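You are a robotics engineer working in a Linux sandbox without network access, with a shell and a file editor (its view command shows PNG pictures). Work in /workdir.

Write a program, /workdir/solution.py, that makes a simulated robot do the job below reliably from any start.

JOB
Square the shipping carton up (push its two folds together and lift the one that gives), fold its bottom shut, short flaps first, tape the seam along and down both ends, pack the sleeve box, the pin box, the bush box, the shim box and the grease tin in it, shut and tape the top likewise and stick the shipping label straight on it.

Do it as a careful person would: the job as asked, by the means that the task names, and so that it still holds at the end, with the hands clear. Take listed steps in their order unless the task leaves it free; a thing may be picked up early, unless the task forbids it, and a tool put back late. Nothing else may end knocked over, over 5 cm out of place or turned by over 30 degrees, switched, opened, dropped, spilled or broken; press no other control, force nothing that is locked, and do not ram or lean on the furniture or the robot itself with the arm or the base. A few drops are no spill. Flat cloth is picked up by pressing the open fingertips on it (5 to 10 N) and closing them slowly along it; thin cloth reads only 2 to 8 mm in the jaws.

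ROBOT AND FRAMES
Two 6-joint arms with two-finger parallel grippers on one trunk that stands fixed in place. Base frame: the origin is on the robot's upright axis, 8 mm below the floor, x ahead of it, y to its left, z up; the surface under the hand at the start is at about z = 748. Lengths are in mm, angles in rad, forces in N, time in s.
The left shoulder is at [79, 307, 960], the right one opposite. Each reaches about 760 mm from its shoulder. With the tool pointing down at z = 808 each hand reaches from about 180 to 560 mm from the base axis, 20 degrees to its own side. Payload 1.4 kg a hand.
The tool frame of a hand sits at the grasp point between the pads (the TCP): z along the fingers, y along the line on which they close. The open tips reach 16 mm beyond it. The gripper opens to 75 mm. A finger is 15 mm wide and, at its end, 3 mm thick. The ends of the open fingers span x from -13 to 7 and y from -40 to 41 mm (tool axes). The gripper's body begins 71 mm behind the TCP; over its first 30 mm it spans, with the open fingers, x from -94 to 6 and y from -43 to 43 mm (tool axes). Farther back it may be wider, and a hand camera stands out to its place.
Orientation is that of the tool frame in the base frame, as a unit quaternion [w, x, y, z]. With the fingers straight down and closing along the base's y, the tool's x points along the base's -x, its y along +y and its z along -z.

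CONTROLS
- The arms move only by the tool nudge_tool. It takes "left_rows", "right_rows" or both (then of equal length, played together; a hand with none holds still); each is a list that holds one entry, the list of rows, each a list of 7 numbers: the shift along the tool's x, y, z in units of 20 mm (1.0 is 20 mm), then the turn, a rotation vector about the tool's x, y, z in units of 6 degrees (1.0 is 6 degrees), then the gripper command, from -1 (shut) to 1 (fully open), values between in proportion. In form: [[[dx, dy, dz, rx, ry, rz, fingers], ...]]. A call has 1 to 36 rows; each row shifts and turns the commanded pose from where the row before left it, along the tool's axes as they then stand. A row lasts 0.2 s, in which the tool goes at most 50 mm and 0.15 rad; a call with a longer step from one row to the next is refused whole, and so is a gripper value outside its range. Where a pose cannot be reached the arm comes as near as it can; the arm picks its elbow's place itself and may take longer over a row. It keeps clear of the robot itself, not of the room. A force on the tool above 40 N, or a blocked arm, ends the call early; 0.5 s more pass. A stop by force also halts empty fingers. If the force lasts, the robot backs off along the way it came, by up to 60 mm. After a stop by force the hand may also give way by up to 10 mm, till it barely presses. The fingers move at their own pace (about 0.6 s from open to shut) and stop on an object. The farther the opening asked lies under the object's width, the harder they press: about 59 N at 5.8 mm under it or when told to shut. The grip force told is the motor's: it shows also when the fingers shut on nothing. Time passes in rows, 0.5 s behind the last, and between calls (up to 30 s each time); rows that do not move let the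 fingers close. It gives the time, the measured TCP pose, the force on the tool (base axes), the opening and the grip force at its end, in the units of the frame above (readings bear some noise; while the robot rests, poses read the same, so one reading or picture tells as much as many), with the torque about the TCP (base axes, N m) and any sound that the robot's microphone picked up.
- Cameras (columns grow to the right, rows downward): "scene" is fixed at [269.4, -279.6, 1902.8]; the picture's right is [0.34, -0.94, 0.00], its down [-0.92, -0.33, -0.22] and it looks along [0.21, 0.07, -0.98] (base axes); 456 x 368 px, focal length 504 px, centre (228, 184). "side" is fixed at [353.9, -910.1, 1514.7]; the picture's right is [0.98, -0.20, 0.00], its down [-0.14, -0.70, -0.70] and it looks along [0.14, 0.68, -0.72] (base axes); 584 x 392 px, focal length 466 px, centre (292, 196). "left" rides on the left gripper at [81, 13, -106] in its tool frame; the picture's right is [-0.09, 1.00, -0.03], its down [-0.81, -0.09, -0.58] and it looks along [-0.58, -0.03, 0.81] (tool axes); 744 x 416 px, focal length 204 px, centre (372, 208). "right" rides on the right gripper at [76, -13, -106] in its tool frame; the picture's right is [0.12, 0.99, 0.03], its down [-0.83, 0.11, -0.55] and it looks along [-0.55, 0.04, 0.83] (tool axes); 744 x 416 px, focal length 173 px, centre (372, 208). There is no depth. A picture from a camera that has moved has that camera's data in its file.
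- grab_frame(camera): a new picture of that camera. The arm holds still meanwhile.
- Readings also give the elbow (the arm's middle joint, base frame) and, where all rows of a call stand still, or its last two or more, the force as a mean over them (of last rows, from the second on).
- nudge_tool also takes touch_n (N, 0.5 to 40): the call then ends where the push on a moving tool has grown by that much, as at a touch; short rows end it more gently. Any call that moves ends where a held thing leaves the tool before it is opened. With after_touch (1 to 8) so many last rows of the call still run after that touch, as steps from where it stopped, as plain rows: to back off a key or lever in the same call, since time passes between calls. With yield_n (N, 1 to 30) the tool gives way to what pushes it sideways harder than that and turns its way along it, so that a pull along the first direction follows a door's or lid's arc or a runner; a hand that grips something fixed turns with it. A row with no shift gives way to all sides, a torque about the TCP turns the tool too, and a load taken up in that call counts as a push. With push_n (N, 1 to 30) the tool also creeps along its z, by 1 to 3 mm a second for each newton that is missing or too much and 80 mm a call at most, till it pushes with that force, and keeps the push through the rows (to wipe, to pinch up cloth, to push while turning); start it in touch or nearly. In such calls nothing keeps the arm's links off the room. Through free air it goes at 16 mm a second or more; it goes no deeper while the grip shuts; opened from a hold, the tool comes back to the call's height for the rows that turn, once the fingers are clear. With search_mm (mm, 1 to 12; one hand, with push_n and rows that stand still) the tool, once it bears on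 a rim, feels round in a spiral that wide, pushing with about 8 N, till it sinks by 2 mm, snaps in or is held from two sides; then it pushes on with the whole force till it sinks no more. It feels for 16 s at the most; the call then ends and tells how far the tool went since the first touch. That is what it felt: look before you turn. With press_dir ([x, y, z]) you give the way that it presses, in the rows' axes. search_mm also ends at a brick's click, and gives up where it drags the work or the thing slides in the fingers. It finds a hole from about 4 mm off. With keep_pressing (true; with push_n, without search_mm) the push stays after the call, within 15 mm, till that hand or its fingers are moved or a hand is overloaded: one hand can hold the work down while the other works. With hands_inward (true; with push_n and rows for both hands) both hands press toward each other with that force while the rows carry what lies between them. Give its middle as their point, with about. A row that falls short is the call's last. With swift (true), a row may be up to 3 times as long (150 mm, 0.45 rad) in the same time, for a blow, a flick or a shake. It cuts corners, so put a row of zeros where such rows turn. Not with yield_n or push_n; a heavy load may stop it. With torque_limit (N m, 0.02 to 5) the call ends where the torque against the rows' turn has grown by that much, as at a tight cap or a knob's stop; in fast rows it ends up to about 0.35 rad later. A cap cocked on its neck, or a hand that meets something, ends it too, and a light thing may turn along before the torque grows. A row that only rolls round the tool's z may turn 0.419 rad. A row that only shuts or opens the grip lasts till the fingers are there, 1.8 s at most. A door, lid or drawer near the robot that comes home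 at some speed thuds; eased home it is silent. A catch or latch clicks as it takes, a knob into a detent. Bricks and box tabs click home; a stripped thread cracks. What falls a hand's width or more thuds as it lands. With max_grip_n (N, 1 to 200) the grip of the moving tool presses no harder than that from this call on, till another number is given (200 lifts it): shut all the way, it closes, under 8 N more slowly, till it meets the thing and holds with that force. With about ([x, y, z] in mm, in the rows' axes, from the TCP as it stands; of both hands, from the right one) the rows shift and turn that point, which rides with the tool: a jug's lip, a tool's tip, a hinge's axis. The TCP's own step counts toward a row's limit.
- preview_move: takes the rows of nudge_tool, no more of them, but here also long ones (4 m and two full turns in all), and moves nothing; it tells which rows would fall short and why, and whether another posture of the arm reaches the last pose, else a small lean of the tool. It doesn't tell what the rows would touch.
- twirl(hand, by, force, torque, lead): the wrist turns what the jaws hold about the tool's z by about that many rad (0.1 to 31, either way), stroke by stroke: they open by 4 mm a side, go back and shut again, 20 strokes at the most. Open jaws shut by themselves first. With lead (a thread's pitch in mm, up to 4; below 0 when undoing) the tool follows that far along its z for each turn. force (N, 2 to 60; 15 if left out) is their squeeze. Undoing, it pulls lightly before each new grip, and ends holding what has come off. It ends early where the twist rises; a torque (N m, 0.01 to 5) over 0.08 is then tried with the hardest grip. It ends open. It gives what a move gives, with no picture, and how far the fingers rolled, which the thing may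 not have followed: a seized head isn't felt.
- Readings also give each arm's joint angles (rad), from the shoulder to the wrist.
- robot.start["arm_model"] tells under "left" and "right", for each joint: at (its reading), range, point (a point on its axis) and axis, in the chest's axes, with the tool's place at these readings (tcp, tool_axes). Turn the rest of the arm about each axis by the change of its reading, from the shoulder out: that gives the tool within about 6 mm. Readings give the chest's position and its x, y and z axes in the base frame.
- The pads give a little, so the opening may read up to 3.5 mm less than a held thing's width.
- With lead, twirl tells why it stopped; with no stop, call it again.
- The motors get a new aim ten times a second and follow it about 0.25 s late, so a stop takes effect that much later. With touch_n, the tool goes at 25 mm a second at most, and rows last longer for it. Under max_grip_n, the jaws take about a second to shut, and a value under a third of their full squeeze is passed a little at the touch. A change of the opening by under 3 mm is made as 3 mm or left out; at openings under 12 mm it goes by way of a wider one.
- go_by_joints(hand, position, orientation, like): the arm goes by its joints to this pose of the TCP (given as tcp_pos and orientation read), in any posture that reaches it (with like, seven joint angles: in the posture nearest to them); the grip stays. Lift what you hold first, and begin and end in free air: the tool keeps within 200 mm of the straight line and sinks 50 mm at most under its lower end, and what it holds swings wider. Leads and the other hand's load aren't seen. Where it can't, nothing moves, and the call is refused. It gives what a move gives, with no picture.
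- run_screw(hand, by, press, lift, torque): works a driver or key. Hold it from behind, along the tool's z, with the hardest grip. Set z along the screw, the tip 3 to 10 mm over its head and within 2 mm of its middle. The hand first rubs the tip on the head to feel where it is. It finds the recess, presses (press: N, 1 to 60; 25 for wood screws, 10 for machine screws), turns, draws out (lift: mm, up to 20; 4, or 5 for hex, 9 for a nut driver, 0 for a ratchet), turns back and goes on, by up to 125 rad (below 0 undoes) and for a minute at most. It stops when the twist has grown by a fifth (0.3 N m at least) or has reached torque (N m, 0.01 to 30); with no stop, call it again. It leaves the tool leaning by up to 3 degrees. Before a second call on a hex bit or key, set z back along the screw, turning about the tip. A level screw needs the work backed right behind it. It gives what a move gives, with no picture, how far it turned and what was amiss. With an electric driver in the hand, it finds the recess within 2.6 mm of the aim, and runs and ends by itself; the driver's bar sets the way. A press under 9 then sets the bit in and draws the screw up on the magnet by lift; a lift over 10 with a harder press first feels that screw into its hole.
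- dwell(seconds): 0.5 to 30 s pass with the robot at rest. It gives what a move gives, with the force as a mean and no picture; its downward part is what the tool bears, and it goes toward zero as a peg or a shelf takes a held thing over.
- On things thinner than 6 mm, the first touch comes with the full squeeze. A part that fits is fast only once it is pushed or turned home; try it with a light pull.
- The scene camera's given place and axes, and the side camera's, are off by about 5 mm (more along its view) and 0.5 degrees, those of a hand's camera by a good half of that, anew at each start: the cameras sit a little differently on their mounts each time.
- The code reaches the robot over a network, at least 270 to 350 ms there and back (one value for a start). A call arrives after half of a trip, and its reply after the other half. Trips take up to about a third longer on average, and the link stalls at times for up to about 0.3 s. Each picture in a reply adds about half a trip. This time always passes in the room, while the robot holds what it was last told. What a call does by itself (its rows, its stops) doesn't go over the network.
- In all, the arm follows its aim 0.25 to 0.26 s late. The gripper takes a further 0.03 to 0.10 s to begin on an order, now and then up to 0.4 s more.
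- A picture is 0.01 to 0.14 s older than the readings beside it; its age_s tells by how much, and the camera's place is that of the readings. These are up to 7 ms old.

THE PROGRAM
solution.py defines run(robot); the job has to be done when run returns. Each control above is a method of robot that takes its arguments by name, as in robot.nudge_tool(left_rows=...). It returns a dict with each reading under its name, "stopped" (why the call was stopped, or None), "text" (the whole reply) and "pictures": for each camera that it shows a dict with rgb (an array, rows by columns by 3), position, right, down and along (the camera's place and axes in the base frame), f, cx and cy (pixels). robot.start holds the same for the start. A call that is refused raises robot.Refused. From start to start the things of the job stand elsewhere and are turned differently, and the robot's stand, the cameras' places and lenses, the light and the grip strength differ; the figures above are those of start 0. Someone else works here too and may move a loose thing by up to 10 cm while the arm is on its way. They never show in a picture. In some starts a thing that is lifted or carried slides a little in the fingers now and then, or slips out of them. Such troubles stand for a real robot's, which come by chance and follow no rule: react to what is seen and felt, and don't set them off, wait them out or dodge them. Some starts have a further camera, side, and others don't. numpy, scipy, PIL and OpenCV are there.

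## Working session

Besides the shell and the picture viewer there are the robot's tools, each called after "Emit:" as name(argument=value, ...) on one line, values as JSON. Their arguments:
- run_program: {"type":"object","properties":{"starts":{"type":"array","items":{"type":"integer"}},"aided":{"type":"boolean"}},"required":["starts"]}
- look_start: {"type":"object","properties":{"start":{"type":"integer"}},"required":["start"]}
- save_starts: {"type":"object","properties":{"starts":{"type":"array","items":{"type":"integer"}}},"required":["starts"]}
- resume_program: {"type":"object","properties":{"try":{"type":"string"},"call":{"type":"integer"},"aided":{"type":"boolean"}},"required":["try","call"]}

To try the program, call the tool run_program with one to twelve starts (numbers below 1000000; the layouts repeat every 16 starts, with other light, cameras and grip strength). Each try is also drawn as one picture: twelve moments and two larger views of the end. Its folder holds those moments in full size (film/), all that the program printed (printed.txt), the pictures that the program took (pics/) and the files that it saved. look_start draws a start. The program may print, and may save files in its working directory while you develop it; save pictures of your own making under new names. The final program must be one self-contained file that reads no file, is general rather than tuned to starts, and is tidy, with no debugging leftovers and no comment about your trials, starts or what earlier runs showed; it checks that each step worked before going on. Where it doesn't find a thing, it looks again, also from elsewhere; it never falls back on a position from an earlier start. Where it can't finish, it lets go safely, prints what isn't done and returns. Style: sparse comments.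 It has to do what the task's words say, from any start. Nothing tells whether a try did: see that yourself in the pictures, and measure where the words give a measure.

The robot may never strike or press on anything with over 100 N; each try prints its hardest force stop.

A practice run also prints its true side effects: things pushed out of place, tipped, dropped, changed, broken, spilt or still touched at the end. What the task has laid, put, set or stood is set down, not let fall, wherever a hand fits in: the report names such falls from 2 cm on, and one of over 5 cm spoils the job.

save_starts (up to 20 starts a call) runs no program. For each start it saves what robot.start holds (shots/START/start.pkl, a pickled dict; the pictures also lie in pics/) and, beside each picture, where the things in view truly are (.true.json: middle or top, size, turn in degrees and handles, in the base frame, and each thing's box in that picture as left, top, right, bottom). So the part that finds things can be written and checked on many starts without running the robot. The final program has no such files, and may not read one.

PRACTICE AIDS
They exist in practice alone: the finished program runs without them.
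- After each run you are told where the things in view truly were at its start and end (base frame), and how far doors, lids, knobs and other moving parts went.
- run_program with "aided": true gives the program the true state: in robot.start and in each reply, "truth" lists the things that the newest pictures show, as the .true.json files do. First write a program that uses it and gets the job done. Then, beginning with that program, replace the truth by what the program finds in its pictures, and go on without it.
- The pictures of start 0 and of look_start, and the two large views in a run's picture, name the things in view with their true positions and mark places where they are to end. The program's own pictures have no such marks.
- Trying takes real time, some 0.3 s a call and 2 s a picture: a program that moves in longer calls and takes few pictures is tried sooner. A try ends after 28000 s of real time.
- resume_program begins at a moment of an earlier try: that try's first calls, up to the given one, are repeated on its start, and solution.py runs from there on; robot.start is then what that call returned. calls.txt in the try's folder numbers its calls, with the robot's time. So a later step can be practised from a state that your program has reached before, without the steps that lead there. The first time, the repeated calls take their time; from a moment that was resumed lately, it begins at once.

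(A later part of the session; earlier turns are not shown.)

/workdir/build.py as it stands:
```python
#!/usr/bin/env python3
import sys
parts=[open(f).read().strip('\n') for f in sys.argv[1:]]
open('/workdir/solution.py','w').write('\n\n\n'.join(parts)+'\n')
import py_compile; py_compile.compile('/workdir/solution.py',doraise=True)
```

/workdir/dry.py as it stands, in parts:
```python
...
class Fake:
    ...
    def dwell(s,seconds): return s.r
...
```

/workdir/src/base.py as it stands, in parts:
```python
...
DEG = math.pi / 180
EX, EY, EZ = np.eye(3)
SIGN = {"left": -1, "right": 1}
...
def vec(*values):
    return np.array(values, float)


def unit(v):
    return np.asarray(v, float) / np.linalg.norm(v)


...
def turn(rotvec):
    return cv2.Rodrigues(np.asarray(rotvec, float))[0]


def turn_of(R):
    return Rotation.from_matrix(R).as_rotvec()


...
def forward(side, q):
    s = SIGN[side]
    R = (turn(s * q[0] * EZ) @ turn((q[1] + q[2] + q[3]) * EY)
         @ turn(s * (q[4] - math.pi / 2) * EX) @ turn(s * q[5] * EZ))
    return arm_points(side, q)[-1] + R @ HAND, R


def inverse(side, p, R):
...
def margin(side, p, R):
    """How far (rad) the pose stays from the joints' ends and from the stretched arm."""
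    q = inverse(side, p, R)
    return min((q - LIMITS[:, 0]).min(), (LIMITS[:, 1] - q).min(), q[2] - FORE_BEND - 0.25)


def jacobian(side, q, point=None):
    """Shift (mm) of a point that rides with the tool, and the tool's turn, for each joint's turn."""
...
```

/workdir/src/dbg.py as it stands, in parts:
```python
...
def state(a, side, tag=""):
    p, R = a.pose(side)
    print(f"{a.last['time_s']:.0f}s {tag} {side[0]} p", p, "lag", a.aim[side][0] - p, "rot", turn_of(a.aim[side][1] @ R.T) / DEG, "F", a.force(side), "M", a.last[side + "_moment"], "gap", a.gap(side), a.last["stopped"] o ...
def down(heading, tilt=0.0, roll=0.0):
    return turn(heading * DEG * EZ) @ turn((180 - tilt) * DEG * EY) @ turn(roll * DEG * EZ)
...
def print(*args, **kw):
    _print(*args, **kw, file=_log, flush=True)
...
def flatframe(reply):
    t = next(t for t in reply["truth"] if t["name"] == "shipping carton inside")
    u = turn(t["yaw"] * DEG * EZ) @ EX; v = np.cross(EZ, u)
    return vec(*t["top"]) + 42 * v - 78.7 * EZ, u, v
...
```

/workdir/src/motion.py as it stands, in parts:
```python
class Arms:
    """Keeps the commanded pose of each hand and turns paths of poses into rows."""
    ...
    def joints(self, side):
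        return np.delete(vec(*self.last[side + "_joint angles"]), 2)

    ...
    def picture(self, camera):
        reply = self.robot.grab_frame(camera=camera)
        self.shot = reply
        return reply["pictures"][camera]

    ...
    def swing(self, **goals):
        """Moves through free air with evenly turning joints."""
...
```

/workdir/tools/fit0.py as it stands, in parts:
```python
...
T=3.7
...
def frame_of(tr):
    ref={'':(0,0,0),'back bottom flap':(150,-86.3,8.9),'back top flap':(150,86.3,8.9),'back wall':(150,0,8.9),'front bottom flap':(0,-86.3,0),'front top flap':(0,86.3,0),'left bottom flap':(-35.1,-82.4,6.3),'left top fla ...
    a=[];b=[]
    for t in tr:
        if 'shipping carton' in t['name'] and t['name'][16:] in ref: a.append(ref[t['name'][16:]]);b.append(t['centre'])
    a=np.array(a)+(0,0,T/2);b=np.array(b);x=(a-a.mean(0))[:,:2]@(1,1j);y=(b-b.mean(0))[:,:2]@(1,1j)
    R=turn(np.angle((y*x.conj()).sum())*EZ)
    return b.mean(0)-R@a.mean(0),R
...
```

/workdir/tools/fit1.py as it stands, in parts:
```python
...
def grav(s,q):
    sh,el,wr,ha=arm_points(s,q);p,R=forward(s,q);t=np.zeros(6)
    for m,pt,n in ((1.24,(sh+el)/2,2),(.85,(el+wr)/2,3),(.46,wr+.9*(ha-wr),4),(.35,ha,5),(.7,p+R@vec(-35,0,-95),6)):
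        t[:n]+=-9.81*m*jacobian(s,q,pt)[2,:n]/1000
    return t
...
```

```bash
cd /workdir && cat > src/vision.py <<'EOF'
CORNERS = np.array([[i, j, k] for i in (0, 1) for j in (0, 1) for k in (0, 1)], float)


def block(origin, a, b, c):
    return origin + CORNERS @ np.array([a, b, c])


def camera_pose(picture):
    U, _, V = np.linalg.svd(np.array([picture["right"], picture["down"], picture["along"]]).T)
    return vec(*picture["position"]), U @ V


class Rig:
    """Estimates of the joints' offsets, the cameras' true seats and the table's height."""

    PART = {"left": slice(0, 12), "right": slice(12, 24), "scene": slice(24, 30)}

    def __init__(self, arms):
        self.mount = {}
        for side in SIGN:
            p, R = forward(side, arms.joints(side))
            eye, axes = camera_pose(arms.last["pictures"][side])
            self.mount[side] = R.T @ (eye - p), R.T @ axes
        hand = [0.02, 0.035, 0.05, 0.06, 0.03, 0.035, 3, 3, 4, 0.005, 0.005, 0.005]
        self.state = np.r_[np.zeros(30), 740.0]
        self.weight = np.diag(vec(*hand, *hand, 6, 6, 10, 0.009, 0.009, 0.009, 8) ** -2)

    @property
    def table(self):
        return self.state[30]

    def offset(self, side):
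        return self.state[self.PART[side]][:6]

    def eye(self, view, state):
        x = state[self.PART[view.name]]
        if view.name == "scene":
            return view.given[0] + x[:3], turn(x[3:]) @ view.given[1]
        p, R = forward(view.name, view.joints + x[:6])
        seat, axes = self.mount[view.name]
        return p + R @ (seat + x[6:9]), R @ turn(x[9:]) @ axes


class View:
    def __init__(self, rig, name, picture):
        self.name = name
        self.given = camera_pose(picture)
        self.f, self.centre = picture["f"], vec(picture["cx"] - 0.5, picture["cy"] - 0.5)
        self.rgb = cv2.GaussianBlur(np.asarray(picture["rgb"], np.float32), (0, 0), 0.7)
        if name in SIGN:
            seat, axes = rig.mount[name]
            R = self.given[1] @ axes.T
            self.joints = inverse(name, self.given[0] - R @ seat, R)
            self.p, self.R = seat, axes
            column, row = self.project(vec(-15, 0, -115)).astype(int)
            row = min(row, len(self.rgb) - 20)
            grey = self.rgb[row - 20:row + 20, column - 25:column + 25].mean((0, 1)) + 1
            self.rgb *= grey.mean() / grey
        self.p, self.R = rig.eye(self, rig.state)

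    def project(self, points):
        d = (points - self.p) @ self.R
        return d[..., :2] / np.maximum(d[..., 2:], 5) * self.f + self.centre

    def ray(self, pixels):
        d = (pixels - self.centre) / self.f
        return d @ self.R.T[:2] + self.R[:, 2]

    def on_level(self, pixels, z):
        d = self.ray(pixels)
        return self.p + d * (z - self.p[2]) / np.minimum(d[..., 2:], -1e-3)

    def shows(self, pixels, border=2):
        return ((pixels >= border) & (pixels < np.array(self.rgb.shape[1::-1]) - 1 - border)).all(-1)

    def sample(self, pixels):
        pixels = pixels.astype(np.float32)
        return cv2.remap(self.rgb, pixels[..., 0], pixels[..., 1], cv2.INTER_LINEAR, borderMode=cv2.BORDER_CONSTANT)


def tint(rgb):
    """Redness and blueness (log ratios to green), and brightness."""
    log = np.log(rgb + 6)
    return log[..., 0] - log[..., 1], log[..., 2] - log[..., 1], rgb.mean(-1)


def is_card(rgb):
    red, blue, light = tint(rgb)
    return (red > 0.08) & (red < 0.42) & (blue < -0.1) & (blue > -0.62) & (light > 22)


def is_room(rgb):
    red, _, light = tint(rgb)
    return (red < -0.07) & (light > 25)


def card_rim(inner, outer):
    return is_card(inner) & is_room(outer)


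def outline(view, bodies, spacing=5):
    """Points on the common outline of convex bodies: two corners, the share between them and the normal."""
    found, hulls, first = [], [], 0
    for body in bodies:
        pixels = view.project(body)
        depth = (body - view.p) @ view.R[:, 2]
        a = cv2.convexHull(pixels.astype(np.float32), returnPoints=False)[:, 0]
        b = np.roll(a, -1)
        length = np.linalg.norm(pixels[b] - pixels[a], axis=1) + 1e-9
        normals = (pixels[b] - pixels[a])[:, ::-1] * (1, -1) / length[:, None]
        hulls.append((normals, (normals * pixels[a]).sum(1)))
        for i, j, count, normal in zip(a, b, np.minimum(length / spacing + 0.5, 40).astype(int), normals):
            if min(depth[i], depth[j]) > 5:
                found += [(first + i, first + j, (k + 0.5) / count, *normal) for k in range(count)]
        first += len(body)
    found = np.array(found).reshape(-1, 5)
    pixels = view.project(between(np.vstack(bodies), found)) + 0.05 * found[:, 3:]
    keep = view.shows(pixels, 3)
    for normals, distances in hulls:
        keep &= (pixels @ normals.T - distances).max(1) > 0
    return found[keep]


def between(corners, marks):
    a, b = corners[..., marks[:, 0].astype(int), :], corners[..., marks[:, 1].astype(int), :]
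    return a + marks[:, 2:3] * (b - a)


def find_edges(view, pixels, normals, reach, rim):
    """How far along each normal the nearest fitting edge lies, and whether there is one."""
    steps = np.arange(-math.ceil(reach) - 3, math.ceil(reach) + 3.1, 0.5)
    colours = view.sample(pixels[:, None] + steps[:, None] * normals[:, None])
    inner, outer = colours[:, :-12], colours[:, 12:]
    slope = ((colours[:, 4:-8] - colours[:, 8:-4]) * (inner - outer)).sum(2)
    slope /= np.linalg.norm(inner - outer, axis=2) + 1
    peak = rim(inner, outer)[:, 1:-1] & (slope[:, 1:-1] >= slope[:, :-2]) & (slope[:, 1:-1] > slope[:, 2:])
    best = (peak * slope[:, 1:-1] / (1 + (steps[7:-7] / reach) ** 2)).argmax(1)
    rows = np.arange(len(pixels))
    before, top, after = (slope[rows, best + k] for k in range(3))
    return steps[best + 7] + 0.25 * (before - after) / np.minimum(before - 2 * top + after, -1e-3), peak[rows, best]


def fit(rig, views, shape, guess, spread, rim, reaches=(16, 10, 6, 4, 2.5, 2.5), learn=False):
    """Fits the parameters of a shape to its outline in the views; gives them, their doubt and the share seen."""
    guess = np.asarray(guess, float)
    size, fixed = len(guess), len(rig.state)
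    start = np.r_[rig.state, guess, np.zeros(6 * len(views))]
    slack = [[0.1] * 3 + [1e-4] * 3 if v.name == "scene" else [0.8] * 3 + [0.004] * 3 for v in views]
    prior = np.diag(np.r_[np.ones(fixed), spread, np.ravel(slack)] ** -2.0)
    prior[:fixed, :fixed] = rig.weight
    x, own = start.copy(), slice(fixed, fixed + size)
    for reach in reaches:
        bodies = shape(x[own])
        corners = np.vstack(bodies)
        motion = np.array([(np.vstack(shape(x[own] + d)) - corners) / 1e-4 for d in 1e-4 * np.eye(size)])
        systems, seen, expected = [], 0, 1
        for k, view in enumerate(views):
            free = fixed + size + 6 * k + np.arange(6)
            part = np.arange(fixed)[rig.PART[view.name]]
            p, R = rig.eye(view, x)
            nudged = [rig.eye(view, x[:fixed] + 1e-5 * (np.arange(fixed) == i)) for i in part]
            twists = np.array([np.r_[p2 - p, cv2.Rodrigues(R2 @ R.T)[0].ravel()] for p2, R2 in nudged]) / 1e-5
            twists[:, 3:] = [(R2 @ R.T)[(2, 0, 1), (1, 2, 0)] / 1e-5 for _, R2 in nudged]
            view.p, view.R = p + x[free[:3]], turn(x[free[3:]]) @ R
            marks = outline(view, bodies)
            expected += len(marks)
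            if not len(marks):
                continue
            miss, found = find_edges(view, view.project(between(corners, marks)), marks[:, 3:], reach, rim)
            marks, miss = marks[found], miss[found]
            seen += np.sum(np.abs(miss) < 1.2)
            arm = between(corners, marks) - view.p
            d = arm @ view.R
            pull = np.c_[marks[:, 3:], -(marks[:, 3:] * d[:, :2]).sum(1) / d[:, 2]] * view.f / d[:, 2:] @ view.R.T
            by_eye = -np.c_[pull, np.cross(arm, pull)]
            J = np.c_[by_eye @ twists.T, (between(motion, marks) * pull).sum(2).T, by_eye]
            systems.append((np.r_[part, fixed:fixed + size, free], J, miss))
        step = np.zeros(len(x))
        for scale in (reach, reach / 2, reach / 4, reach / 5):
            H, g = prior.copy(), prior @ (start - x)
            for index, J, miss in systems:
                weight = 1 / (1 + ((miss - J @ step[index]) / scale) ** 2) / max(0.7, reach / 5) ** 2
                H[np.ix_(index, index)] += J.T * weight @ J
                g[index] += J.T @ (weight * miss)
            step = np.linalg.solve(H, g)
        x += step
    doubt = np.linalg.inv(H)
    if learn:
        rig.state, rig.weight = x[:fixed], np.linalg.inv(doubt[:fixed, :fixed])
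    fit.debug = x, systems
    return x[own], np.sqrt(np.diag(doubt)[own]), seen / expected


CARD, LENGTH, WIDTH, FLAP, INSET = 3.7, 220.0, 150.0, 76.4, 3.0
HALF_HEIGHT = (48.1, 44.1, 48.1, 44.1)


def panels(opening, flaps=np.zeros((2, 4))):
    """Walls and flaps, seen from the front wall's outer middle: x along it, y to the top, z to the back wall."""
    side = WIDTH * vec(math.cos(opening), 0, math.sin(opening))
    a, b = vec(-LENGTH / 2, 0, CARD), vec(LENGTH / 2, 0, CARD)
    creases = [a, b, b + side, a + side, a]
    bodies = []
    for k, half in enumerate(HALF_HEIGHT):
        run = creases[k + 1] - creases[k]
        along = unit(run)
        out = vec(along[2], 0, -along[0])
        bodies.append(block(creases[k] - half * EY, run, 2 * half * EY, CARD * out))
        for end, angles in zip((-EY, EY), flaps):
            c, s = math.cos(angles[k]), math.sin(angles[k])
            face = s * end + c * out
            bodies.append(block(creases[k] + INSET * along + half * end + CARD / 2 * (out - face),
                                run - 2 * INSET * along, FLAP * (c * end - s * out), CARD * face))
    return np.array(bodies)


def flat_carton(x):
    return x[:3] + panels(2 * DEG) @ turn(x[3] * EZ).T
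EOF
sed -i 's/twists = np.array(\[np.r_\[p2 - p, cv2.Rodrigues(R2 @ R.T)\[0\].ravel()\] for/twists = np.array([np.r_[p2 - p, (R2 @ R.T)[(2, 0, 1), (1, 2, 0)]] for/; /twists\[:, 3:\] = /d' src/vision.py
cat > tools/common.py <<'EOF'
exec(open('/workdir/src/base.py').read());exec(open('/workdir/src/motion.py').read());exec(open('/workdir/src/vision.py').read())
import glob,pickle,sys,json,time,os
np.set_printoptions(precision=1,suppress=True,linewidth=200)
exec('T=3.7\n'+'def frame_of'+open('/workdir/tools/fit0.py').read().split('def frame_of')[1].split('if __name__')[0])
class Bot: pass
def start(i):
    b=Bot();b.last=pickle.load(open(f'/workdir/shots/{i}/start.pkl','rb'));b.joints=lambda s:np.delete(vec(*b.last[s+'_joint angles']),2)
    b.truth=list({t['name']:t for f in glob.glob(f'/workdir/shots/{i}/pics/*.true.json') for t in json.load(open(f))['things']}.values())
    return b
def overlay(views,bodies,out='/workdir/v/m.png',cols=2,sc=1):
    ims=[]
    for v in views:
        o=cv2.resize(np.clip(v.rgb[:,:,::-1],0,255).astype(np.uint8),None,fx=sc,fy=sc)
        m=outline(v,bodies)
        for x in v.project(between(np.vstack(bodies),m)): cv2.circle(o,tuple(np.round((x+.5)*sc-.5).astype(int)),1,(255,0,0),-1)
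        ims.append(o)
    h=max(i.shape[0] for i in ims);w=max(i.shape[1] for i in ims)
    ims=[np.pad(i,((0,h-i.shape[0]),(0,w-i.shape[1]),(0,0))) for i in ims]
    while len(ims)%cols: ims.append(np.zeros_like(ims[0]))
    cv2.imwrite(out,np.vstack([np.hstack(ims[i:i+cols]) for i in range(0,len(ims),cols)]))
EOF
cat > tools/t1.py <<'EOF'
exec(open('/workdir/tools/common.py').read())
b=start(4);rig=Rig(b);V=[View(rig,'scene',b.last['pictures']['scene'])]
for fn in sorted(glob.glob('/workdir/runs/015_start4/d/*.pkl')):
    r=pickle.load(open(fn,'rb'));V.append(View(rig,*next(iter(r['pictures'].items()))))
o,R=frame_of(b.truth);g=np.r_[o,turn_of(R)[2]];print(g)
t=time.time()
print(fit(rig,V,flat_carton,g,[.5,.5,.5,.002],card_rim,(30,25,20,12,8,5,3,2.5,2.5),True),time.time()-t)
x,S=fit.debug
for s in SIGN: print(s,rig.state[rig.PART[s]]*([1000]*6+[1]*3+[1000]*3), np.sqrt(np.diag(np.linalg.inv(rig.weight)))[rig.PART[s]]*([1000]*6+[1]*3+[1000]*3))
e=x[35:].reshape(-1,6)*[1,1,1,1000,1000,1000];print(e.std(0),np.median(np.abs(np.concatenate([s[2] for s in S]))))
# geometry
def sh(x):
    global FLAP,INSET,CARD,HALF_HEIGHT,WIDTH
    FLAP,INSET,CARD=x[4:7];HALF_HEIGHT=(48.1,x[7])*2
    B=panels(2*DEG);B[0,:4,0]-=x[8];B[9,4:,0]-=x[8];B[3,4:,0]+=x[8];B[6,:4,0]+=x[8]
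    return x[:3]+B@turn(x[3]*EZ).T
print(fit(rig,V,sh,np.r_[g,76.4,3,3.7,44.1,0],[.5,.5,.5,.002,2,2,1,2,2],card_rim,(3,2.5,2.5,2)))
EOF
python3 tools/t1.py
```

```text
[ 514.4 -278.1  734.1   -1.8]
(array([ 509.6, -276.8,  734.4,   -1.8]), array([0.4, 0.4, 0.4, 0. ]), np.float64(0.4914371831757775)) 2.475203275680542
left [ -3.7  25.8 -21.5  63.5  37.6  23.2   1.4  -1.4   1.6  -0.3  -6.    0.1] [0.9 3.8 5.8 3.4 1.7 5.1 0.5 0.7 0.7 1.5 1.5 4.8]
right [  0.    3.4 -13.   54.1  -9.   37.7  -4.   -1.3   4.   -4.   -2.9   1.4] [1.2 1.8 2.1 2.1 1.2 5.  0.3 0.6 0.4 1.2 1.1 4.9]
[1.  0.7 0.6 4.3 4.7 4. ] 0.20709102600812912
(array([ 510.9, -277.3,  733.7,   -1.8,   76.8,    2.7,    4.1,   43.6,    0.8]), array([0.3, 0.3, 0.4, 0. , 0.2, 0.2, 0.1, 0.2, 0.2]), np.float64(0.449485949280329))
```

```bash
cd /workdir && cat > exp/lash.py <<'EOF'
def run(robot):
    a = Arms(robot)
    c, u, v = flatframe(robot.start)
    rig = Rig(a)
    hd = math.atan2(u[1], u[0])
    B = flat_carton(np.r_[c, hd])
    rng = np.random.default_rng(3)
    for s in SIGN:
        o = "left" if s == "right" else "right"
        a.swing(**{o: (vec(200, -SIGN[o] * 560, 980), down(-SIGN[o] * 60, 10))})
        w = View(rig, s, robot.start["pictures"][s])
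        ring = np.array([c + x * u + y * v for x in np.linspace(-110, 260, 9) for y in np.linspace(-123, 123, 6) if abs(x - 75) > 180 or abs(y) > 120])
        for k in range(45):
            for tries in range(200000):
                p = vec(rng.uniform(230, 680), rng.uniform(-520, 300), c[2] + rng.uniform(100, 300))
                hd = math.degrees(math.atan2(p[1] + 300 * SIGN[s], p[0] - 60))
                R = turn(hd * DEG * EZ) @ turn((180 - rng.uniform(-35, 70)) * DEG * EY) @ turn(rng.uniform(-60, 60) * DEG * EX) @ turn(rng.uniform(-115, 115) * DEG * EZ)
                if margin(s, p, R) < 0.08: continue
                w.p, w.R = p + R @ rig.mount[s][0], R @ rig.mount[s][1]
                if w.p[2] < c[2] + 150 or w.p[0] < 170: continue
                px = w.project(ring)
                ok = w.shows(px) & ~((np.abs(px[:, 0] - 372) < np.minimum(110, px[:, 1] - 190)))
                if ok.mean() > 0.72 and np.linalg.norm(w.p - ring.mean(0)) < 380: break
            qa, qb = inverse(s, *a.aim[s]), inverse(s, p, R)
            if min(forward(s, qa + t * (qb - qa))[0][2] for t in np.linspace(0, 1, 12)) < c[2] + 80: continue
            a.swing(**{s: (p, R, 0)})
            a.last = robot.dwell(seconds=0.5)
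            a.picture(s)
        if s == "right":
            q0 = inverse(s, vec(330, -250, 900), down(0, 10))
            for j in range(6):
                for d in (0.1, -0.1):
                    a.swing(**{s: forward(s, q0 + d * np.eye(6)[j])}); a.swing(**{s: forward(s, q0)})
                    a.last = robot.dwell(seconds=1)
                    a.picture(s, f"lash{j}")
EOF
./build.py src/base.py src/motion.py src/vision.py src/dbg.py exp/lash.py && time ./dry.py 7
```

```text
dry ok 115 calls 355 s
real	0m1.633s
user	0m1.761s
sys	0m0.048s
```

Emit:
run_program(starts=[7], aided=true)

```text
start 7: the program ran to its end; ended at 523 s after 317 calls; force stops 0; side effects: none; picture: runs/016_start7/film.png
truly, at the start (base frame, mm): shipping carton middle [420.0, -171.0, 732.0], turned -89.0 degrees; sleeve box middle [406.0, 61.0, 744.0], turned -161.0 degrees; shipping carton inside top [378.0, -172.0, 809.0], turned -89.0 degrees; pin box middle [397.0, 159.0, 744.0], turned -80.0 degrees; bush box middle [484.0, 234.0, 746.0], turned 162.0 degrees; shim box middle [304.0, 177.0, 743.0], turned -47.0 degrees; grease tin middle [305.0, 94.0, 746.0], turned 114.0 degrees; shipping label middle [575.0, 121.0, 806.0], turned -85.0 degrees; shipping carton left bottom flap middle [337.0, -137.0, 739.0], turned to 0.0 degrees (shut 90.0, open 0.0); shipping carton left wall middle [419.0, -136.0, 739.0], turned to 2.0 degrees (shut 90.0, open 0.0); shipping carton front bottom flap middle [333.0, -173.0, 732.0], turned to 0.0 degrees (shut 90.0, open 0.0); shipping carton left top flap middle [502.0, -135.0, 739.0], turned to 0.0 degrees (shut 90.0, open 0.0); shipping carton front top flap middle [506.0, -170.0, 732.0], turned to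 0.0 degrees (shut 90.0, open 0.0); shipping carton back bottom flap middle [335.0, -322.0, 741.0], turned to 0.0 degrees (shut 90.0, open 0.0); shipping carton back wall middle [422.0, -321.0, 741.0], turned to 178.0 degrees (shut 90.0, open 0.0); label feeder middle [601.0, 123.0, 768.0], turned -85.0 degrees
truly, at the end (base frame, mm): shipping carton middle [417.0, -173.0, 732.0], turned -89.0 degrees; sleeve box middle [406.0, 61.0, 744.0], turned -161.0 degrees; shipping carton inside top [375.0, -174.0, 809.0], turned -89.0 degrees; pin box middle [397.0, 159.0, 744.0], turned -80.0 degrees; bush box middle [484.0, 234.0, 746.0], turned 162.0 degrees; shim box middle [304.0, 177.0, 743.0], turned -47.0 degrees; grease tin middle [305.0, 94.0, 746.0], turned 114.0 degrees; shipping label middle [575.0, 121.0, 806.0], turned -85.0 degrees; shipping carton front bottom flap middle [331.0, -175.0, 732.0], turned to 0.2 degrees (shut 90.0, open 0.0); shipping carton left bottom flap middle [334.0, -140.0, 739.0], turned to 0.0 degrees (shut 90.0, open 0.0); shipping carton back bottom flap middle [334.0, -325.0, 741.0], turned to 0.5 degrees (shut 90.0, open 0.0); shipping carton left wall middle [417.0, -138.0, 739.0], turned to 2.0 degrees (shut 90.0, open 0.0); shipping carton back wall middle [420.0, -323.0, 741.0], turned to 178.0 degrees (shut 90.0, open 0.0); shipping carton left top flap middle [499.0, -137.0, 739.0], turned to 0.0 degrees (shut 90.0, open 0.0); shipping carton front top flap middle [504.0, -172.0, 732.0], turned to 0.0 degrees (shut 90.0, open 0.0); shipping carton back top flap middle [507.0, -322.0, 741.0], turned to 0.0 degrees (shut 90.0, open 0.0)
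truly, parts that move: shipping carton left bottom flap turns from 90 (shut) to 0 (open) degrees: 0 at the start, 0 to 0 on the way, 0 at the end; shipping carton left wall turns from 90 (shut) to 0 (open) degrees: 2 at the start, 2 to 2 on the way, 2 at the end; shipping carton front bottom flap turns from 90 (shut) to 0 (open) degrees: 0 at the start, 0 to 0.2 on the way, 0.2 at the end; shipping carton left top flap turns from 90 (shut) to 0 (open) degrees: 0 at the start, 0 to 0 on the way, 0 at the end; shipping carton front top flap turns from 90 (shut) to 0 (open) degrees: 0 at the start, 0 to 0 on the way, 0 at the end; shipping carton back bottom flap turns from 90 (shut) to 0 (open) degrees: 0 at the start, 0 to 0.5 on the way, 0.5 at the end; shipping carton back wall turns from 90 (shut) to 0 (open) degrees: 178 at the start, 178 to 178 on the way, 178 at the end; shipping carton right bottom flap turns from 90 (shut) to 0 (open) degrees: -0 at the start, -0.1 to -0 on the way, -0.1 at the end
```

```bash
cd /workdir && cat > tools/t2.py <<'EOF'
exec(open('/workdir/tools/common.py').read())
exec('def grav'+open('/workdir/tools/fit1.py').read().split('def grav')[1].split('for key,d')[0])
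b=start(7);rig=Rig(b);V=[];RR=[]
for fn in sorted(glob.glob('/workdir/runs/016_start7/d/*.pkl')):
    r=pickle.load(open(fn,'rb'));v=View(rig,*next(iter(r['pictures'].items())));v.o=frame_of(r['truth']);v.fn=fn;v.qa=inverse(v.name,*r['aim'][v.name]);V.append(v)
print([int(round(v.o[0][0])) for v in V])
G=[[v for v in V if (v.o[0][0]>418.5)==k] for k in(True,False)]
def sh(x):
    global FLAP,INSET,CARD,HALF_HEIGHT,WIDTH
    FLAP,INSET,CARD=x[4:7];HALF_HEIGHT=(48.1,x[7])*2
    B=panels(2*DEG);B[0,:4,0]-=x[8];B[9,4:,0]-=x[8];B[3,4:,0]+=x[8];B[6,:4,0]+=x[8]
    return x[:3]+B@turn(x[3]*EZ).T
out=[]
for W in G:
    g=np.mean([np.r_[v.o[0],turn_of(v.o[1])[2]] for v in W],0)
    print(g,fit(rig,W,sh,np.r_[g,76.4,3,3.7,44.1,0],[.3,.3,.3,.001,2,2,1,2,2],card_rim,(30,25,20,12,8,5,3,2.5,2.5),True))
    x,S=fit.debug
    for v,(ix,J,miss) in zip(W,S):
        J=J[:,-6:];st=np.zeros(6)
        for _ in range(4):
            w=1/(1+((miss-J@st)/.4)**2)/.5**2;H=J.T*w@J+np.diag([1e-3]*3+[10]*3);st=np.linalg.solve(H,J.T@(w*miss))
        out.append(dict(s=v.name,q=v.joints,qa=v.qa,p=v.p+st[:3],R=turn(st[3:])@v.R,W=np.linalg.cholesky(np.linalg.inv(np.linalg.inv(H)+np.diag([.2]*3+[.0007]*3)**2)).T,t=grav(v.name,v.joints),fn=v.fn))
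pickle.dump((out,rig.mount),open('/workdir/v/cal2.pkl','wb'))
L=[o for o in out if 'lash' in o['fn']]
for j in range(6):
    a,c=L[2*j:2*j+2];tw=np.r_[a['p']-c['p'],turn_of(a['R']@c['R'].T)];Jc=jacobian('right',a['q'],a['p'])
    ex=tw-Jc@(a['q']-c['q'])
    print(j,'read',(a['q']-c['q'])*1000,'extra',ex*[1,1,1,1e3,1e3,1e3],'about axis',round(ex[3:]@Jc[3:,j]*1000,1),'tau',a['t'][j].round(2))
EOF
python3 tools/t2.py; cat > tools/t3.py <<'EOF'
exec(open('/workdir/tools/common.py').read())
out,mount=pickle.load(open('/workdir/v/cal2.pkl','rb'))
def pred(s,r,x):
    dq=(x[:6]+x[12:18]*r['t']+x[18:24]*np.tanh(r['t']/.04)+x[24:30]*np.clip((r['qa']-r['q'])/.003,-1,1))/1000
    p,R=forward(s,r['q']+dq)
    return np.r_[p+R@(mount[s][0]+x[6:9])+x[30:33]-r['p'],turn_of(R@turn(x[9:12]/1000)@mount[s][1]@r['R'].T)]
for s in SIGN:
    d=[o for o in out if o['s']==s]
    for c,l,di,ba in ((0,0,0,0),(1,0,0,0),(0,1,0,0),(1,1,0,0),(1,1,1,0),(1,1,1,1)):
        sig=np.r_[[50]*6,[3]*3,[5]*3,c*vec(0,5,5,30,30,30),l*vec(0,0,0,10,10,10),[5*di]*6,[5*ba]*3]+1e-4
        sol=least_squares(lambda z:np.concatenate([r['W']@pred(s,r,z*sig) for r in d]+[z]),np.zeros(33),loss='soft_l1');x=sol.x*sig
        print(s[0],len(d),round(sol.cost),'off',x[:6],'cam',x[6:9],*(['c',x[13:18]]*c),*(['lash',x[21:24]]*l),*(['dir',x[24:30]]*di),*([x[30:]]*ba),'res',1.48*np.median(np.abs([pred(s,r,x) for r in d]),0)*[1,1,1,1e3,1e3,1e3])
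EOF
python3 tools/t3.py
```

```text
[420, 420, 420, 420, 420, 420, 420, 420, 420, 420, 420, 420, 420, 420, 420, 420, 420, 420, 420, 420, 420, 420, 420, 420, 420, 420, 420, 420, 420, 420, 420, 420, 420, 420, 420, 420, 420, 420, 420, 420, 420, 420, 420, 420, 420, 420, 420, 420, 420, 420, 420, 420, 420, 420, 420, 420, 420, 420, 420, 420, 420, 420, 420, 420, 420, 420, 420, 420, 417, 417, 417, 417, 417, 417, 417, 417, 417, 417, 417, 417, 417, 417, 417, 417, 417, 417, 417, 417, 417, 417, 417, 417, 417, 417, 417, 417, 417, 417, 417, 417, 417]
[ 419.7 -171.2  730.4   -1.6] (array([ 423.1, -172.3,  730.4,   -1.6,   74.4,    5.1,    3.4,   44.2,   -1.6]), array([0.2, 0.3, 0.3, 0. , 0.1, 0.2, 0.1, 0.1, 0.2]), np.float64(0.7211518961671061))
[ 417.4 -173.4  730.4   -1.6] (array([ 419.4, -173.7,  730.8,   -1.6,   74.3,    5.2,    3.5,   44.6,   -1.9]), array([0.2, 0.2, 0.3, 0. , 0.1, 0.2, 0.2, 0.1, 0.2]), np.float64(0.7627906976744186))
0 read [  5.   37.2   8.  -11.2 -21.5 -23.6] extra [-0.4  1.4 -0.4 -4.3  2.4  7.4] about axis 7.4 tau 0.0
1 read [-2.8 33.3 18.6 -0.9  0.8  4.5] extra [ 0.7 -0.2 -0.7 -2.3  0.8 -5.9] about axis 2.1 tau 7.17
2 read [ -6.4 -30.8  13.4   9.8  -3.5  22.8] extra [ 0.3 -0.3  0.   1.4 -1.3 -8.2] about axis -1.9 tau 3.46
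3 read [  3.5  -0.3   0.3  24.3 -21.3  20.1] extra [ 0.4  0.8 -0.5 -0.8  1.3 -3.6] about axis 1.5 tau -0.83
4 read [-0.3  0.2  0.1 22.4 22.5 -0.9] extra [ 0.4  1.3 -0.3 -4.  -1.4 -3.3] about axis 1.6 tau -0.16
5 read [ 0.7 -1.3  0.5  0.8  0.  24. ] extra [-0.6 -1.2  0.2  3.8 -0.9 -0.6] about axis 0.9 tau 0.03
l 44 774 off [  5.5   5.2  13.4 -64.9 -18.5 -21.7] cam [ 3.7 -2.1 -4. ] res [ 4.2  2.6  2.5  4.6 15.2  5.9]
l 44 658 off [  4.3 -14.3  -0.1 -64.9 -19.3 -21.6] cam [ 4.  -2.7 -2.2] c [  1.3   3.8   0.1   1.5 116.7] res [ 3.8  2.8  2.2  6.  13.5  5.3]
l 44 758 off [  5.6   4.5  12.9 -61.3 -18.1 -21.5] cam [ 4.5 -2.  -3.5] lash [-2.3  0.4  5.2] res [ 4.4  2.9  2.2  4.9 12.   5.6]
l 44 648 off [  4.6 -13.6  -0.7 -63.9 -19.3 -21.4] cam [ 4.  -2.7 -2.2] c [ 1.2  3.9 -0.1 -9.8 -2.3] lash [-1.5  2.7  6.9] res [ 3.5  2.9  2.2  5.4 12.3  5.3]
l 44 608 off [  5.2 -15.1   4.4 -66.6 -19.2 -21.2] cam [ 3.9 -2.6 -2.4] c [ 1.2  3.5  0.9 -6.7  5.2] lash [-1.7  2.6  5.4] dir [-2.  -0.5 -0.5 -0.5 -0.9  0.3] res [ 3.8  3.5  2.2  6.1 11.8  5.4]
l 44 475 off [ -4.3  -9.6  -4.5 -55.2 -21.3 -29.7] cam [ 2.9 -2.4 -0.2] c [ 1.1  2.   5.9  2.8 12. ] lash [-6.   1.9  3.3] dir [-2.1 -0.4 -0.1 -0.5 -0.4  0. ] [-7.2 -0.5 -1. ] res [1.8 1.9 1.6 5.1 8.  4.1]
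r 57 744 off [  1.6 -13.6  34.  -65.5   3.8  -0.6] cam [-0.8 -0.1 -3.6] res [1.9 2.  2.2 3.1 8.2 4.5]
r 57 524 off [  1.9 -33.7  30.  -56.1   4.7  -0.9] cam [-1.2  0.  -2.2] c [ 2.3  0.6  7.3  6.9 81.9] res [1.7 2.2 2.1 5.5 6.4 4.5]
r 57 705 off [  1.3 -13.6  33.1 -62.8   3.8  -1.1] cam [-0.3  0.  -3.3] lash [ 2.9 -0.3  3.4] res [2.2 2.1 2.  3.5 5.2 5.2]
r 57 515 off [  2.  -34.9  29.5 -56.5   4.8  -0.8] cam [-1.2 -0.1 -2.2] c [2.4 0.9 4.6 1.2 7.3] lash [1.7 1.3 3.8] res [1.7 2.3 2.1 6.  5.7 4.5]
r 57 444 off [  0.2 -35.7  29.4 -56.2   4.9  -0.2] cam [-1.3  0.  -1.9] c [2.4 0.9 3.8 0.7 3.3] lash [1.7 1.3 3.6] dir [-2.8 -0.8 -0.3  1.  -0.1 -2.2] res [1.4 2.2 1.7 5.8 5.2 3.2]
r 57 418 off [ -1.9 -30.3  26.2 -55.2   5.3  -1.7] cam [-1.5  0.  -1.1] c [2.1 0.5 4.5 3.6 8.5] lash [ 2.1 -0.   2.9] dir [-2.5 -0.9 -0.4  0.9 -0.4 -2.2] [-1.4  0.8  0.7] res [1.3 1.9 1.3 5.  5.6 3.4]
```

```bash
cd /workdir && cat > tools/t4.py <<'EOF'
exec(open('/workdir/tools/t2.py').read().split('out=[]')[0].replace('print(','('))
W=G[0];g=np.mean([np.r_[v.o[0],turn_of(v.o[1])[2]] for v in W],0)
x0=fit(rig,W,sh,np.r_[g,76.4,3,3.7,44.1,0],[.3,.3,.3,.001,.1,.1,.1,.1,.1],card_rim,(30,25,20,12,8,5,3,2.5,2.5),True)[0]
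from scipy.sparse import lil_matrix
for s in SIGN:
    D=[]
    for v in [v for v in W if v.name==s][:24]:
        B=sh(x0);m=outline(v,B);px=v.project(between(np.vstack(B),m));miss,ok=find_edges(v,px,m[:,3:],3,card_rim)
        D.append((v,m[ok],(px+miss[:,None]*m[:,3:])[ok]))
    def f(x):
        C=np.vstack(sh(x0+np.r_[0,0,0,0,x[:4],0]));r=[]
        for k,(v,m,t) in enumerate(D):
            e=x[9+6*k:15+6*k];d=(between(C,m)-v.p-e[:3])@(turn(e[3:]/200)@v.R);n=d[:,:2]/d[:,2:]
            q=n*(1+x[5]/100*(n*n).sum(1,keepdims=True))*v.f*(1+x[4]/100)+v.centre+x[6:8]
            r.append(((q-t)*m[:,3:]).sum(1)+x[8])
        return np.concatenate(r+[x*.02])
    sol=least_squares(f,np.zeros(9+6*len(D)),loss='soft_l1',f_scale=.2,max_nfev=25)
    print(s,np.round(sol.x[:9],2).tolist(),np.median(np.abs(sol.fun)).round(3),sol.x[9:].reshape(-1,6).std(0))
EOF
time python3 tools/t4.py
```

```text
left [-0.11, 0.15, 0.26, 0.05, -0.13, -0.04, 0.28, 0.56, 0.49] 0.106 [1.7 1.4 1.5 0.6 1.2 0.4]
right [0.35, 0.03, -0.02, 0.08, 0.1, -0.02, 0.22, 0.05, -0.18] 0.106 [2.  2.  1.7 1.1 1.5 0.5]
real	0m9.985s
user	0m13.299s
sys	0m0.295s
```

```bash
cd /workdir && sed -i 's/\[.3,.3,.3,.001,2,2,1,2,2\]/[.01,.01,.01,.0001,.001,.001,.001,.001,.001]/' tools/t2.py && sed -i 's/else \[0.8\] \* 3 + \[0.004\] \* 3 for v in views/else SLACK for v in views/; s/^CORNERS = /SLACK = [0.8] * 3 + [0.004] * 3\nCORNERS = /' src/vision.py && sed -i 's/^out=\[\]/SLACK=[5]*3+[.02]*3\nout=[]/' tools/t2.py && python3 tools/t2.py >/dev/null; cat > tools/t3.py <<'EOF'
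exec(open('/workdir/tools/common.py').read())
out,mount=pickle.load(open('/workdir/v/cal2.pkl','rb'))
T={'off':[50]*6,'cam':[3]*3+[5]*3,'c':[0,5,5,30,30,0],'lash':[0,0,0,10,10,10],'dir':[5]*6,'base':[8]*3,'tilt':[20]*2,'len':[5]*3,'gain':[30]*6,'sq':[30]*6}
ix={};n=0
for k,v in T.items(): ix[k]=slice(n,n+len(v));n+=len(v)
def pred(s,r,x):
    global UPPER,FORE,WRIST
    P={k:x[i] for k,i in ix.items()};d=r['q']-qm
    UPPER,FORE,WRIST=vec(264,252.24,74)+P['len']
    dq=(P['off']+P['c']*r['t']+P['lash']*np.tanh(r['t']/.04)+P['dir']*np.clip((r['qa']-r['q'])/.003,-1,1)+P['gain']*d+P['sq']*d*d)/1000
    p,R=forward(s,r['q']+dq);B=turn(np.r_[P['tilt'],0]/1000);o=vec(60,-300*SIGN[s],900);p=o+B@(p-o);R=B@R
    return np.r_[p+R@(mount[s][0]+P['cam'][:3])+P['base']-r['p'],turn_of(R@turn(P['cam'][3:]/1000)@mount[s][1]@r['R'].T)]
for s in SIGN:
    d=[o for o in out if o['s']==s and 'lash' not in o['fn']];qm=np.mean([o['q'] for o in d],0)
    for use in sys.argv[1:]:
        use=['off','cam']+use.split(',')
        sig=np.concatenate([np.array(v)*(k in use) for k,v in T.items()]).astype(float);act=sig>0
        def X(z): x=np.zeros(n);x[act]=z*sig[act];return x
        sol=least_squares(lambda z:np.concatenate([r['W']@pred(s,r,X(z)) for r in d]+[z]),np.zeros(act.sum()),loss='soft_l1');x=X(sol.x)
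        print(s[0],round(sol.cost),*[f'{k}{x[ix[k]][act[ix[k]]]}' for k in use[2:] if k],'res',1.48*np.median(np.abs([pred(s,r,x) for r in d]),0)*[1,1,1,1e3,1e3,1e3])
EOF
python3 tools/t3.py c,lash,dir c,lash,dir,base c,lash,dir,base,tilt c,lash,dir,len c,lash,dir,gain c,lash,dir,gain,sq c,lash,dir,base,tilt,len,gain
```

```text
l 1045 c[  1.    5.3  -6.8 -21.3] lash[2.4 3.4 6.2] dir[-1.5 -1.2 -2.2 -0.3 -2.5  0.7] res [ 6.6  3.2  2.3  8.6 16.6 11.1]
l 595 c[ 1.2 -0.9  6.2  9.9] lash[-4.1  1.9  3.7] dir[-2.4 -0.5 -0.6 -0.6 -0.8 -0.4] base[-15.9  -1.4   1.5] res [ 3.1  2.4  2.5  3.5 10.8  4.4]
l 306 c[ 1.5 -0.7  5.3 12.1] lash[-0.3  0.9  1.7] dir[-2.4 -1.  -0.4 -0.2 -1.3 -1.1] base[-15.8  -0.8  -3.6] tilt[  4.7 -21.7] res [1.6 1.8 1.5 3.7 4.  2.7]
l 998 c[  0.6  -0.4   8.8 -20.9] lash[-3.3  2.6  4.1] dir[-1.  -1.9 -2.2 -0.6 -2.6  0.5] len[ 0.1 -7.4  5.2] res [ 5.6  3.5  3.1  5.6 16.7 11.4]
l 974 c[ -0.4   1.3   2.4 -26.7] lash[-0.7  3.7  7.9] dir[-1.6 -1.2 -1.3 -0.6 -1.5 -0.7] gain[ 19.1   7.6 -10.4  -1.8  -0.2   1.4] res [ 5.4  3.4  2.7 10.1 16.6  9. ]
l 947 c[  8.6 -14.8  25.  -17.8] lash[-0.3  3.3  9.2] dir[-1.3 -0.5 -0.6 -0.4 -1.5  0.4] gain[ 19.6 -43.5 -10.3  11.6   3.3   2.4] sq[ -2.6  44.8 -15.6   2.4  -1.    2.7] res [ 5.6  3.4  2.7 10.1 19.4  7.2]
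l 287 c[0.4 0.8 1.  7.6] lash[0.6 1.  2. ] dir[-2.3 -1.1 -0.5 -0.2 -1.4 -1. ] base[-17.6   1.6  -3.6] tilt[  1.8 -23. ] len[2.3 0.6 2.7] gain[-4.4 -0.5 -7.  -9.1 -1.7  0.2] res [1.4 1.8 1.4 3.  4.4 3. ]
r 640 c[ 2.9 -0.3  2.2  3.3] lash[ 2.3  2.2 -1. ] dir[-0.7  1.1  0.8 -0.   1.2 -2.6] res [ 3.8  3.5  2.9  7.4 10.4  4.1]
r 382 c[1.5 0.1 3.3 3.5] lash[ 2.9  0.4 -0.2] dir[-0.7  0.2  0.2 -0.4 -0.3 -2.1] base[-6.2  1.   1.8] res [2.4 1.9 2.  6.6 8.2 4.4]
r 253 c[ 1.   0.   6.6 19.5] lash[2.5 0.3 0.5] dir[-1.1 -0.4 -0.2 -0.3  0.  -1.6] base[-8.7  0.7 -0.8] tilt[  3.1 -17.9] res [1.3 1.4 1.  2.3 4.2 2.6]
r 583 c[ 1.8 -1.8  8.4 -5.9] lash[1.2 2.1 0. ] dir[-0.6 -0.1  0.   0.4  0.8 -1.7] len[-0.2 -3.6  4. ] res [2.6 4.2 2.2 7.  9.2 4.8]
r 602 c[ 1.3 -0.4  4.7  3.2] lash[ 2.3  1.4 -1.1] dir[-0.5  1.2  1.  -0.1  1.3 -1.6] gain[ 4.8  8.  -3.6 -1.1 -1.7 -2.1] res [3.1 3.4 2.8 7.8 9.6 5.6]
r 581 c[ 1.9 -1.1  6.3  7. ] lash[ 1.9  0.9 -1.9] dir[-0.7  0.9  0.6 -0.1  1.1 -1.3] gain[ 5.4  6.7 -1.4 -3.1 -0.8 -2.5] sq[  1.5  -3.7   4.1 -11.    1.3   1.2] res [2.6 3.7 2.5 7.3 9.8 5.4]
r 240 c[ 0.5 -1.1  7.  22.5] lash[2.2 0.1 0.4] dir[-1.1 -0.6 -0.4 -0.3 -0.  -1.2] base[-8.8  0.6 -2.1] tilt[  3.  -17.8] len[1.4 0.3 0.8] gain[-1.  -2.3 -5.6 -2.5  2.3 -0.8] res [1.3 1.1 0.9 2.7 4.1 2.8]
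```

```bash
cd /workdir && sed -i "s/b=start(7)/ST=int(os.environ.get('ST',7));b=start(ST)/; s#'/workdir/runs/016_start7/d/\*.pkl'#f'/workdir/runs/0{16 if ST==7 else 15}_start{ST}/d/*.pkl'#; s/^G=.*/import itertools;G=[list(g) for k,g in itertools.groupby(V,lambda v:round(turn_of(v.o[1])[2]*20)+round(v.o[0][0]\/3))]/" tools/t2.py && for st in 4 8; do ST=$st python3 tools/t2.py >/dev/null 2>&1; python3 tools/t3.py c,lash,dir c,lash,dir,base,tilt; done
```

```text
l 323 c[ 2.   0.  -5.  49.4] lash[11.3 -2.9  9.9] dir[-2.2 -2.2  0.8 -2.3  3.   4.5] res [ 2.6  2.8  3.4 11.6  9.4 11.3]
l 152 c[ 2.4 -0.3 -0.9 52.5] lash[ 1.4 -9.2  2.7] dir[-3.9 -1.4  0.8 -2.3 -1.5 -4.4] base[11.   2.3  5.1] tilt[ -3.9 -39.5] res [ 3.9  3.5  4.9  9.7  9.1 11.5]
r 419 c[ -1.7   1.2   4.6 -21.7] lash[3.6 4.2 2.8] dir[-4.4 -1.9  0.9  1.7  2.2 -1.1] res [ 2.5  2.3  3.5  6.8 10.5  3.9]
r 142 c[1.2 0.9 7.2 7.5] lash[1.7 3.3 0.9] dir[-3.2 -1.5 -0.7 -0.9 -1.1 -0.2] base[12.5 -2.7 -6.1] tilt[ -1.2 -22.8] res [1.8 1.6 1.6 4.9 3.8 3.5]
l 255 c[ 1.1  0.7 -2.8 15. ] lash[6.  0.6 2.2] dir[-2.6 -0.5 -0.5  0.3 -1.2  2.6] res [ 3.3  5.8  1.9  7.2 10.8  7.4]
l 129 c[-0.3  1.5  4.2 18.3] lash[ 3.2 -1.8  3.3] dir[-2.1 -0.8  0.2  0.3  1.   0.6] base[-13.1  -3.    5.2] tilt[ 2.7 -8.8] res [3.  3.  2.4 4.4 7.2 5.1]
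r 243 c[ 2.3 -1.6  6.3 -5.3] lash[1.1 4.8 0.5] dir[-0.7 -1.2 -1.3 -0.3 -0.5 -0.5] res [3.6 3.7 2.7 6.5 4.8 2.9]
r 177 c[ 1.8  0.5  6.4 17.2] lash[ 1.7  2.2 -1.8] dir[-3.9 -0.9 -0.2 -0.7 -0.4 -0.7] base[-5.   1.7 -3.3] tilt[  5.2 -20.9] res [3.3 3.  2.3 6.  6.2 4.5]
```

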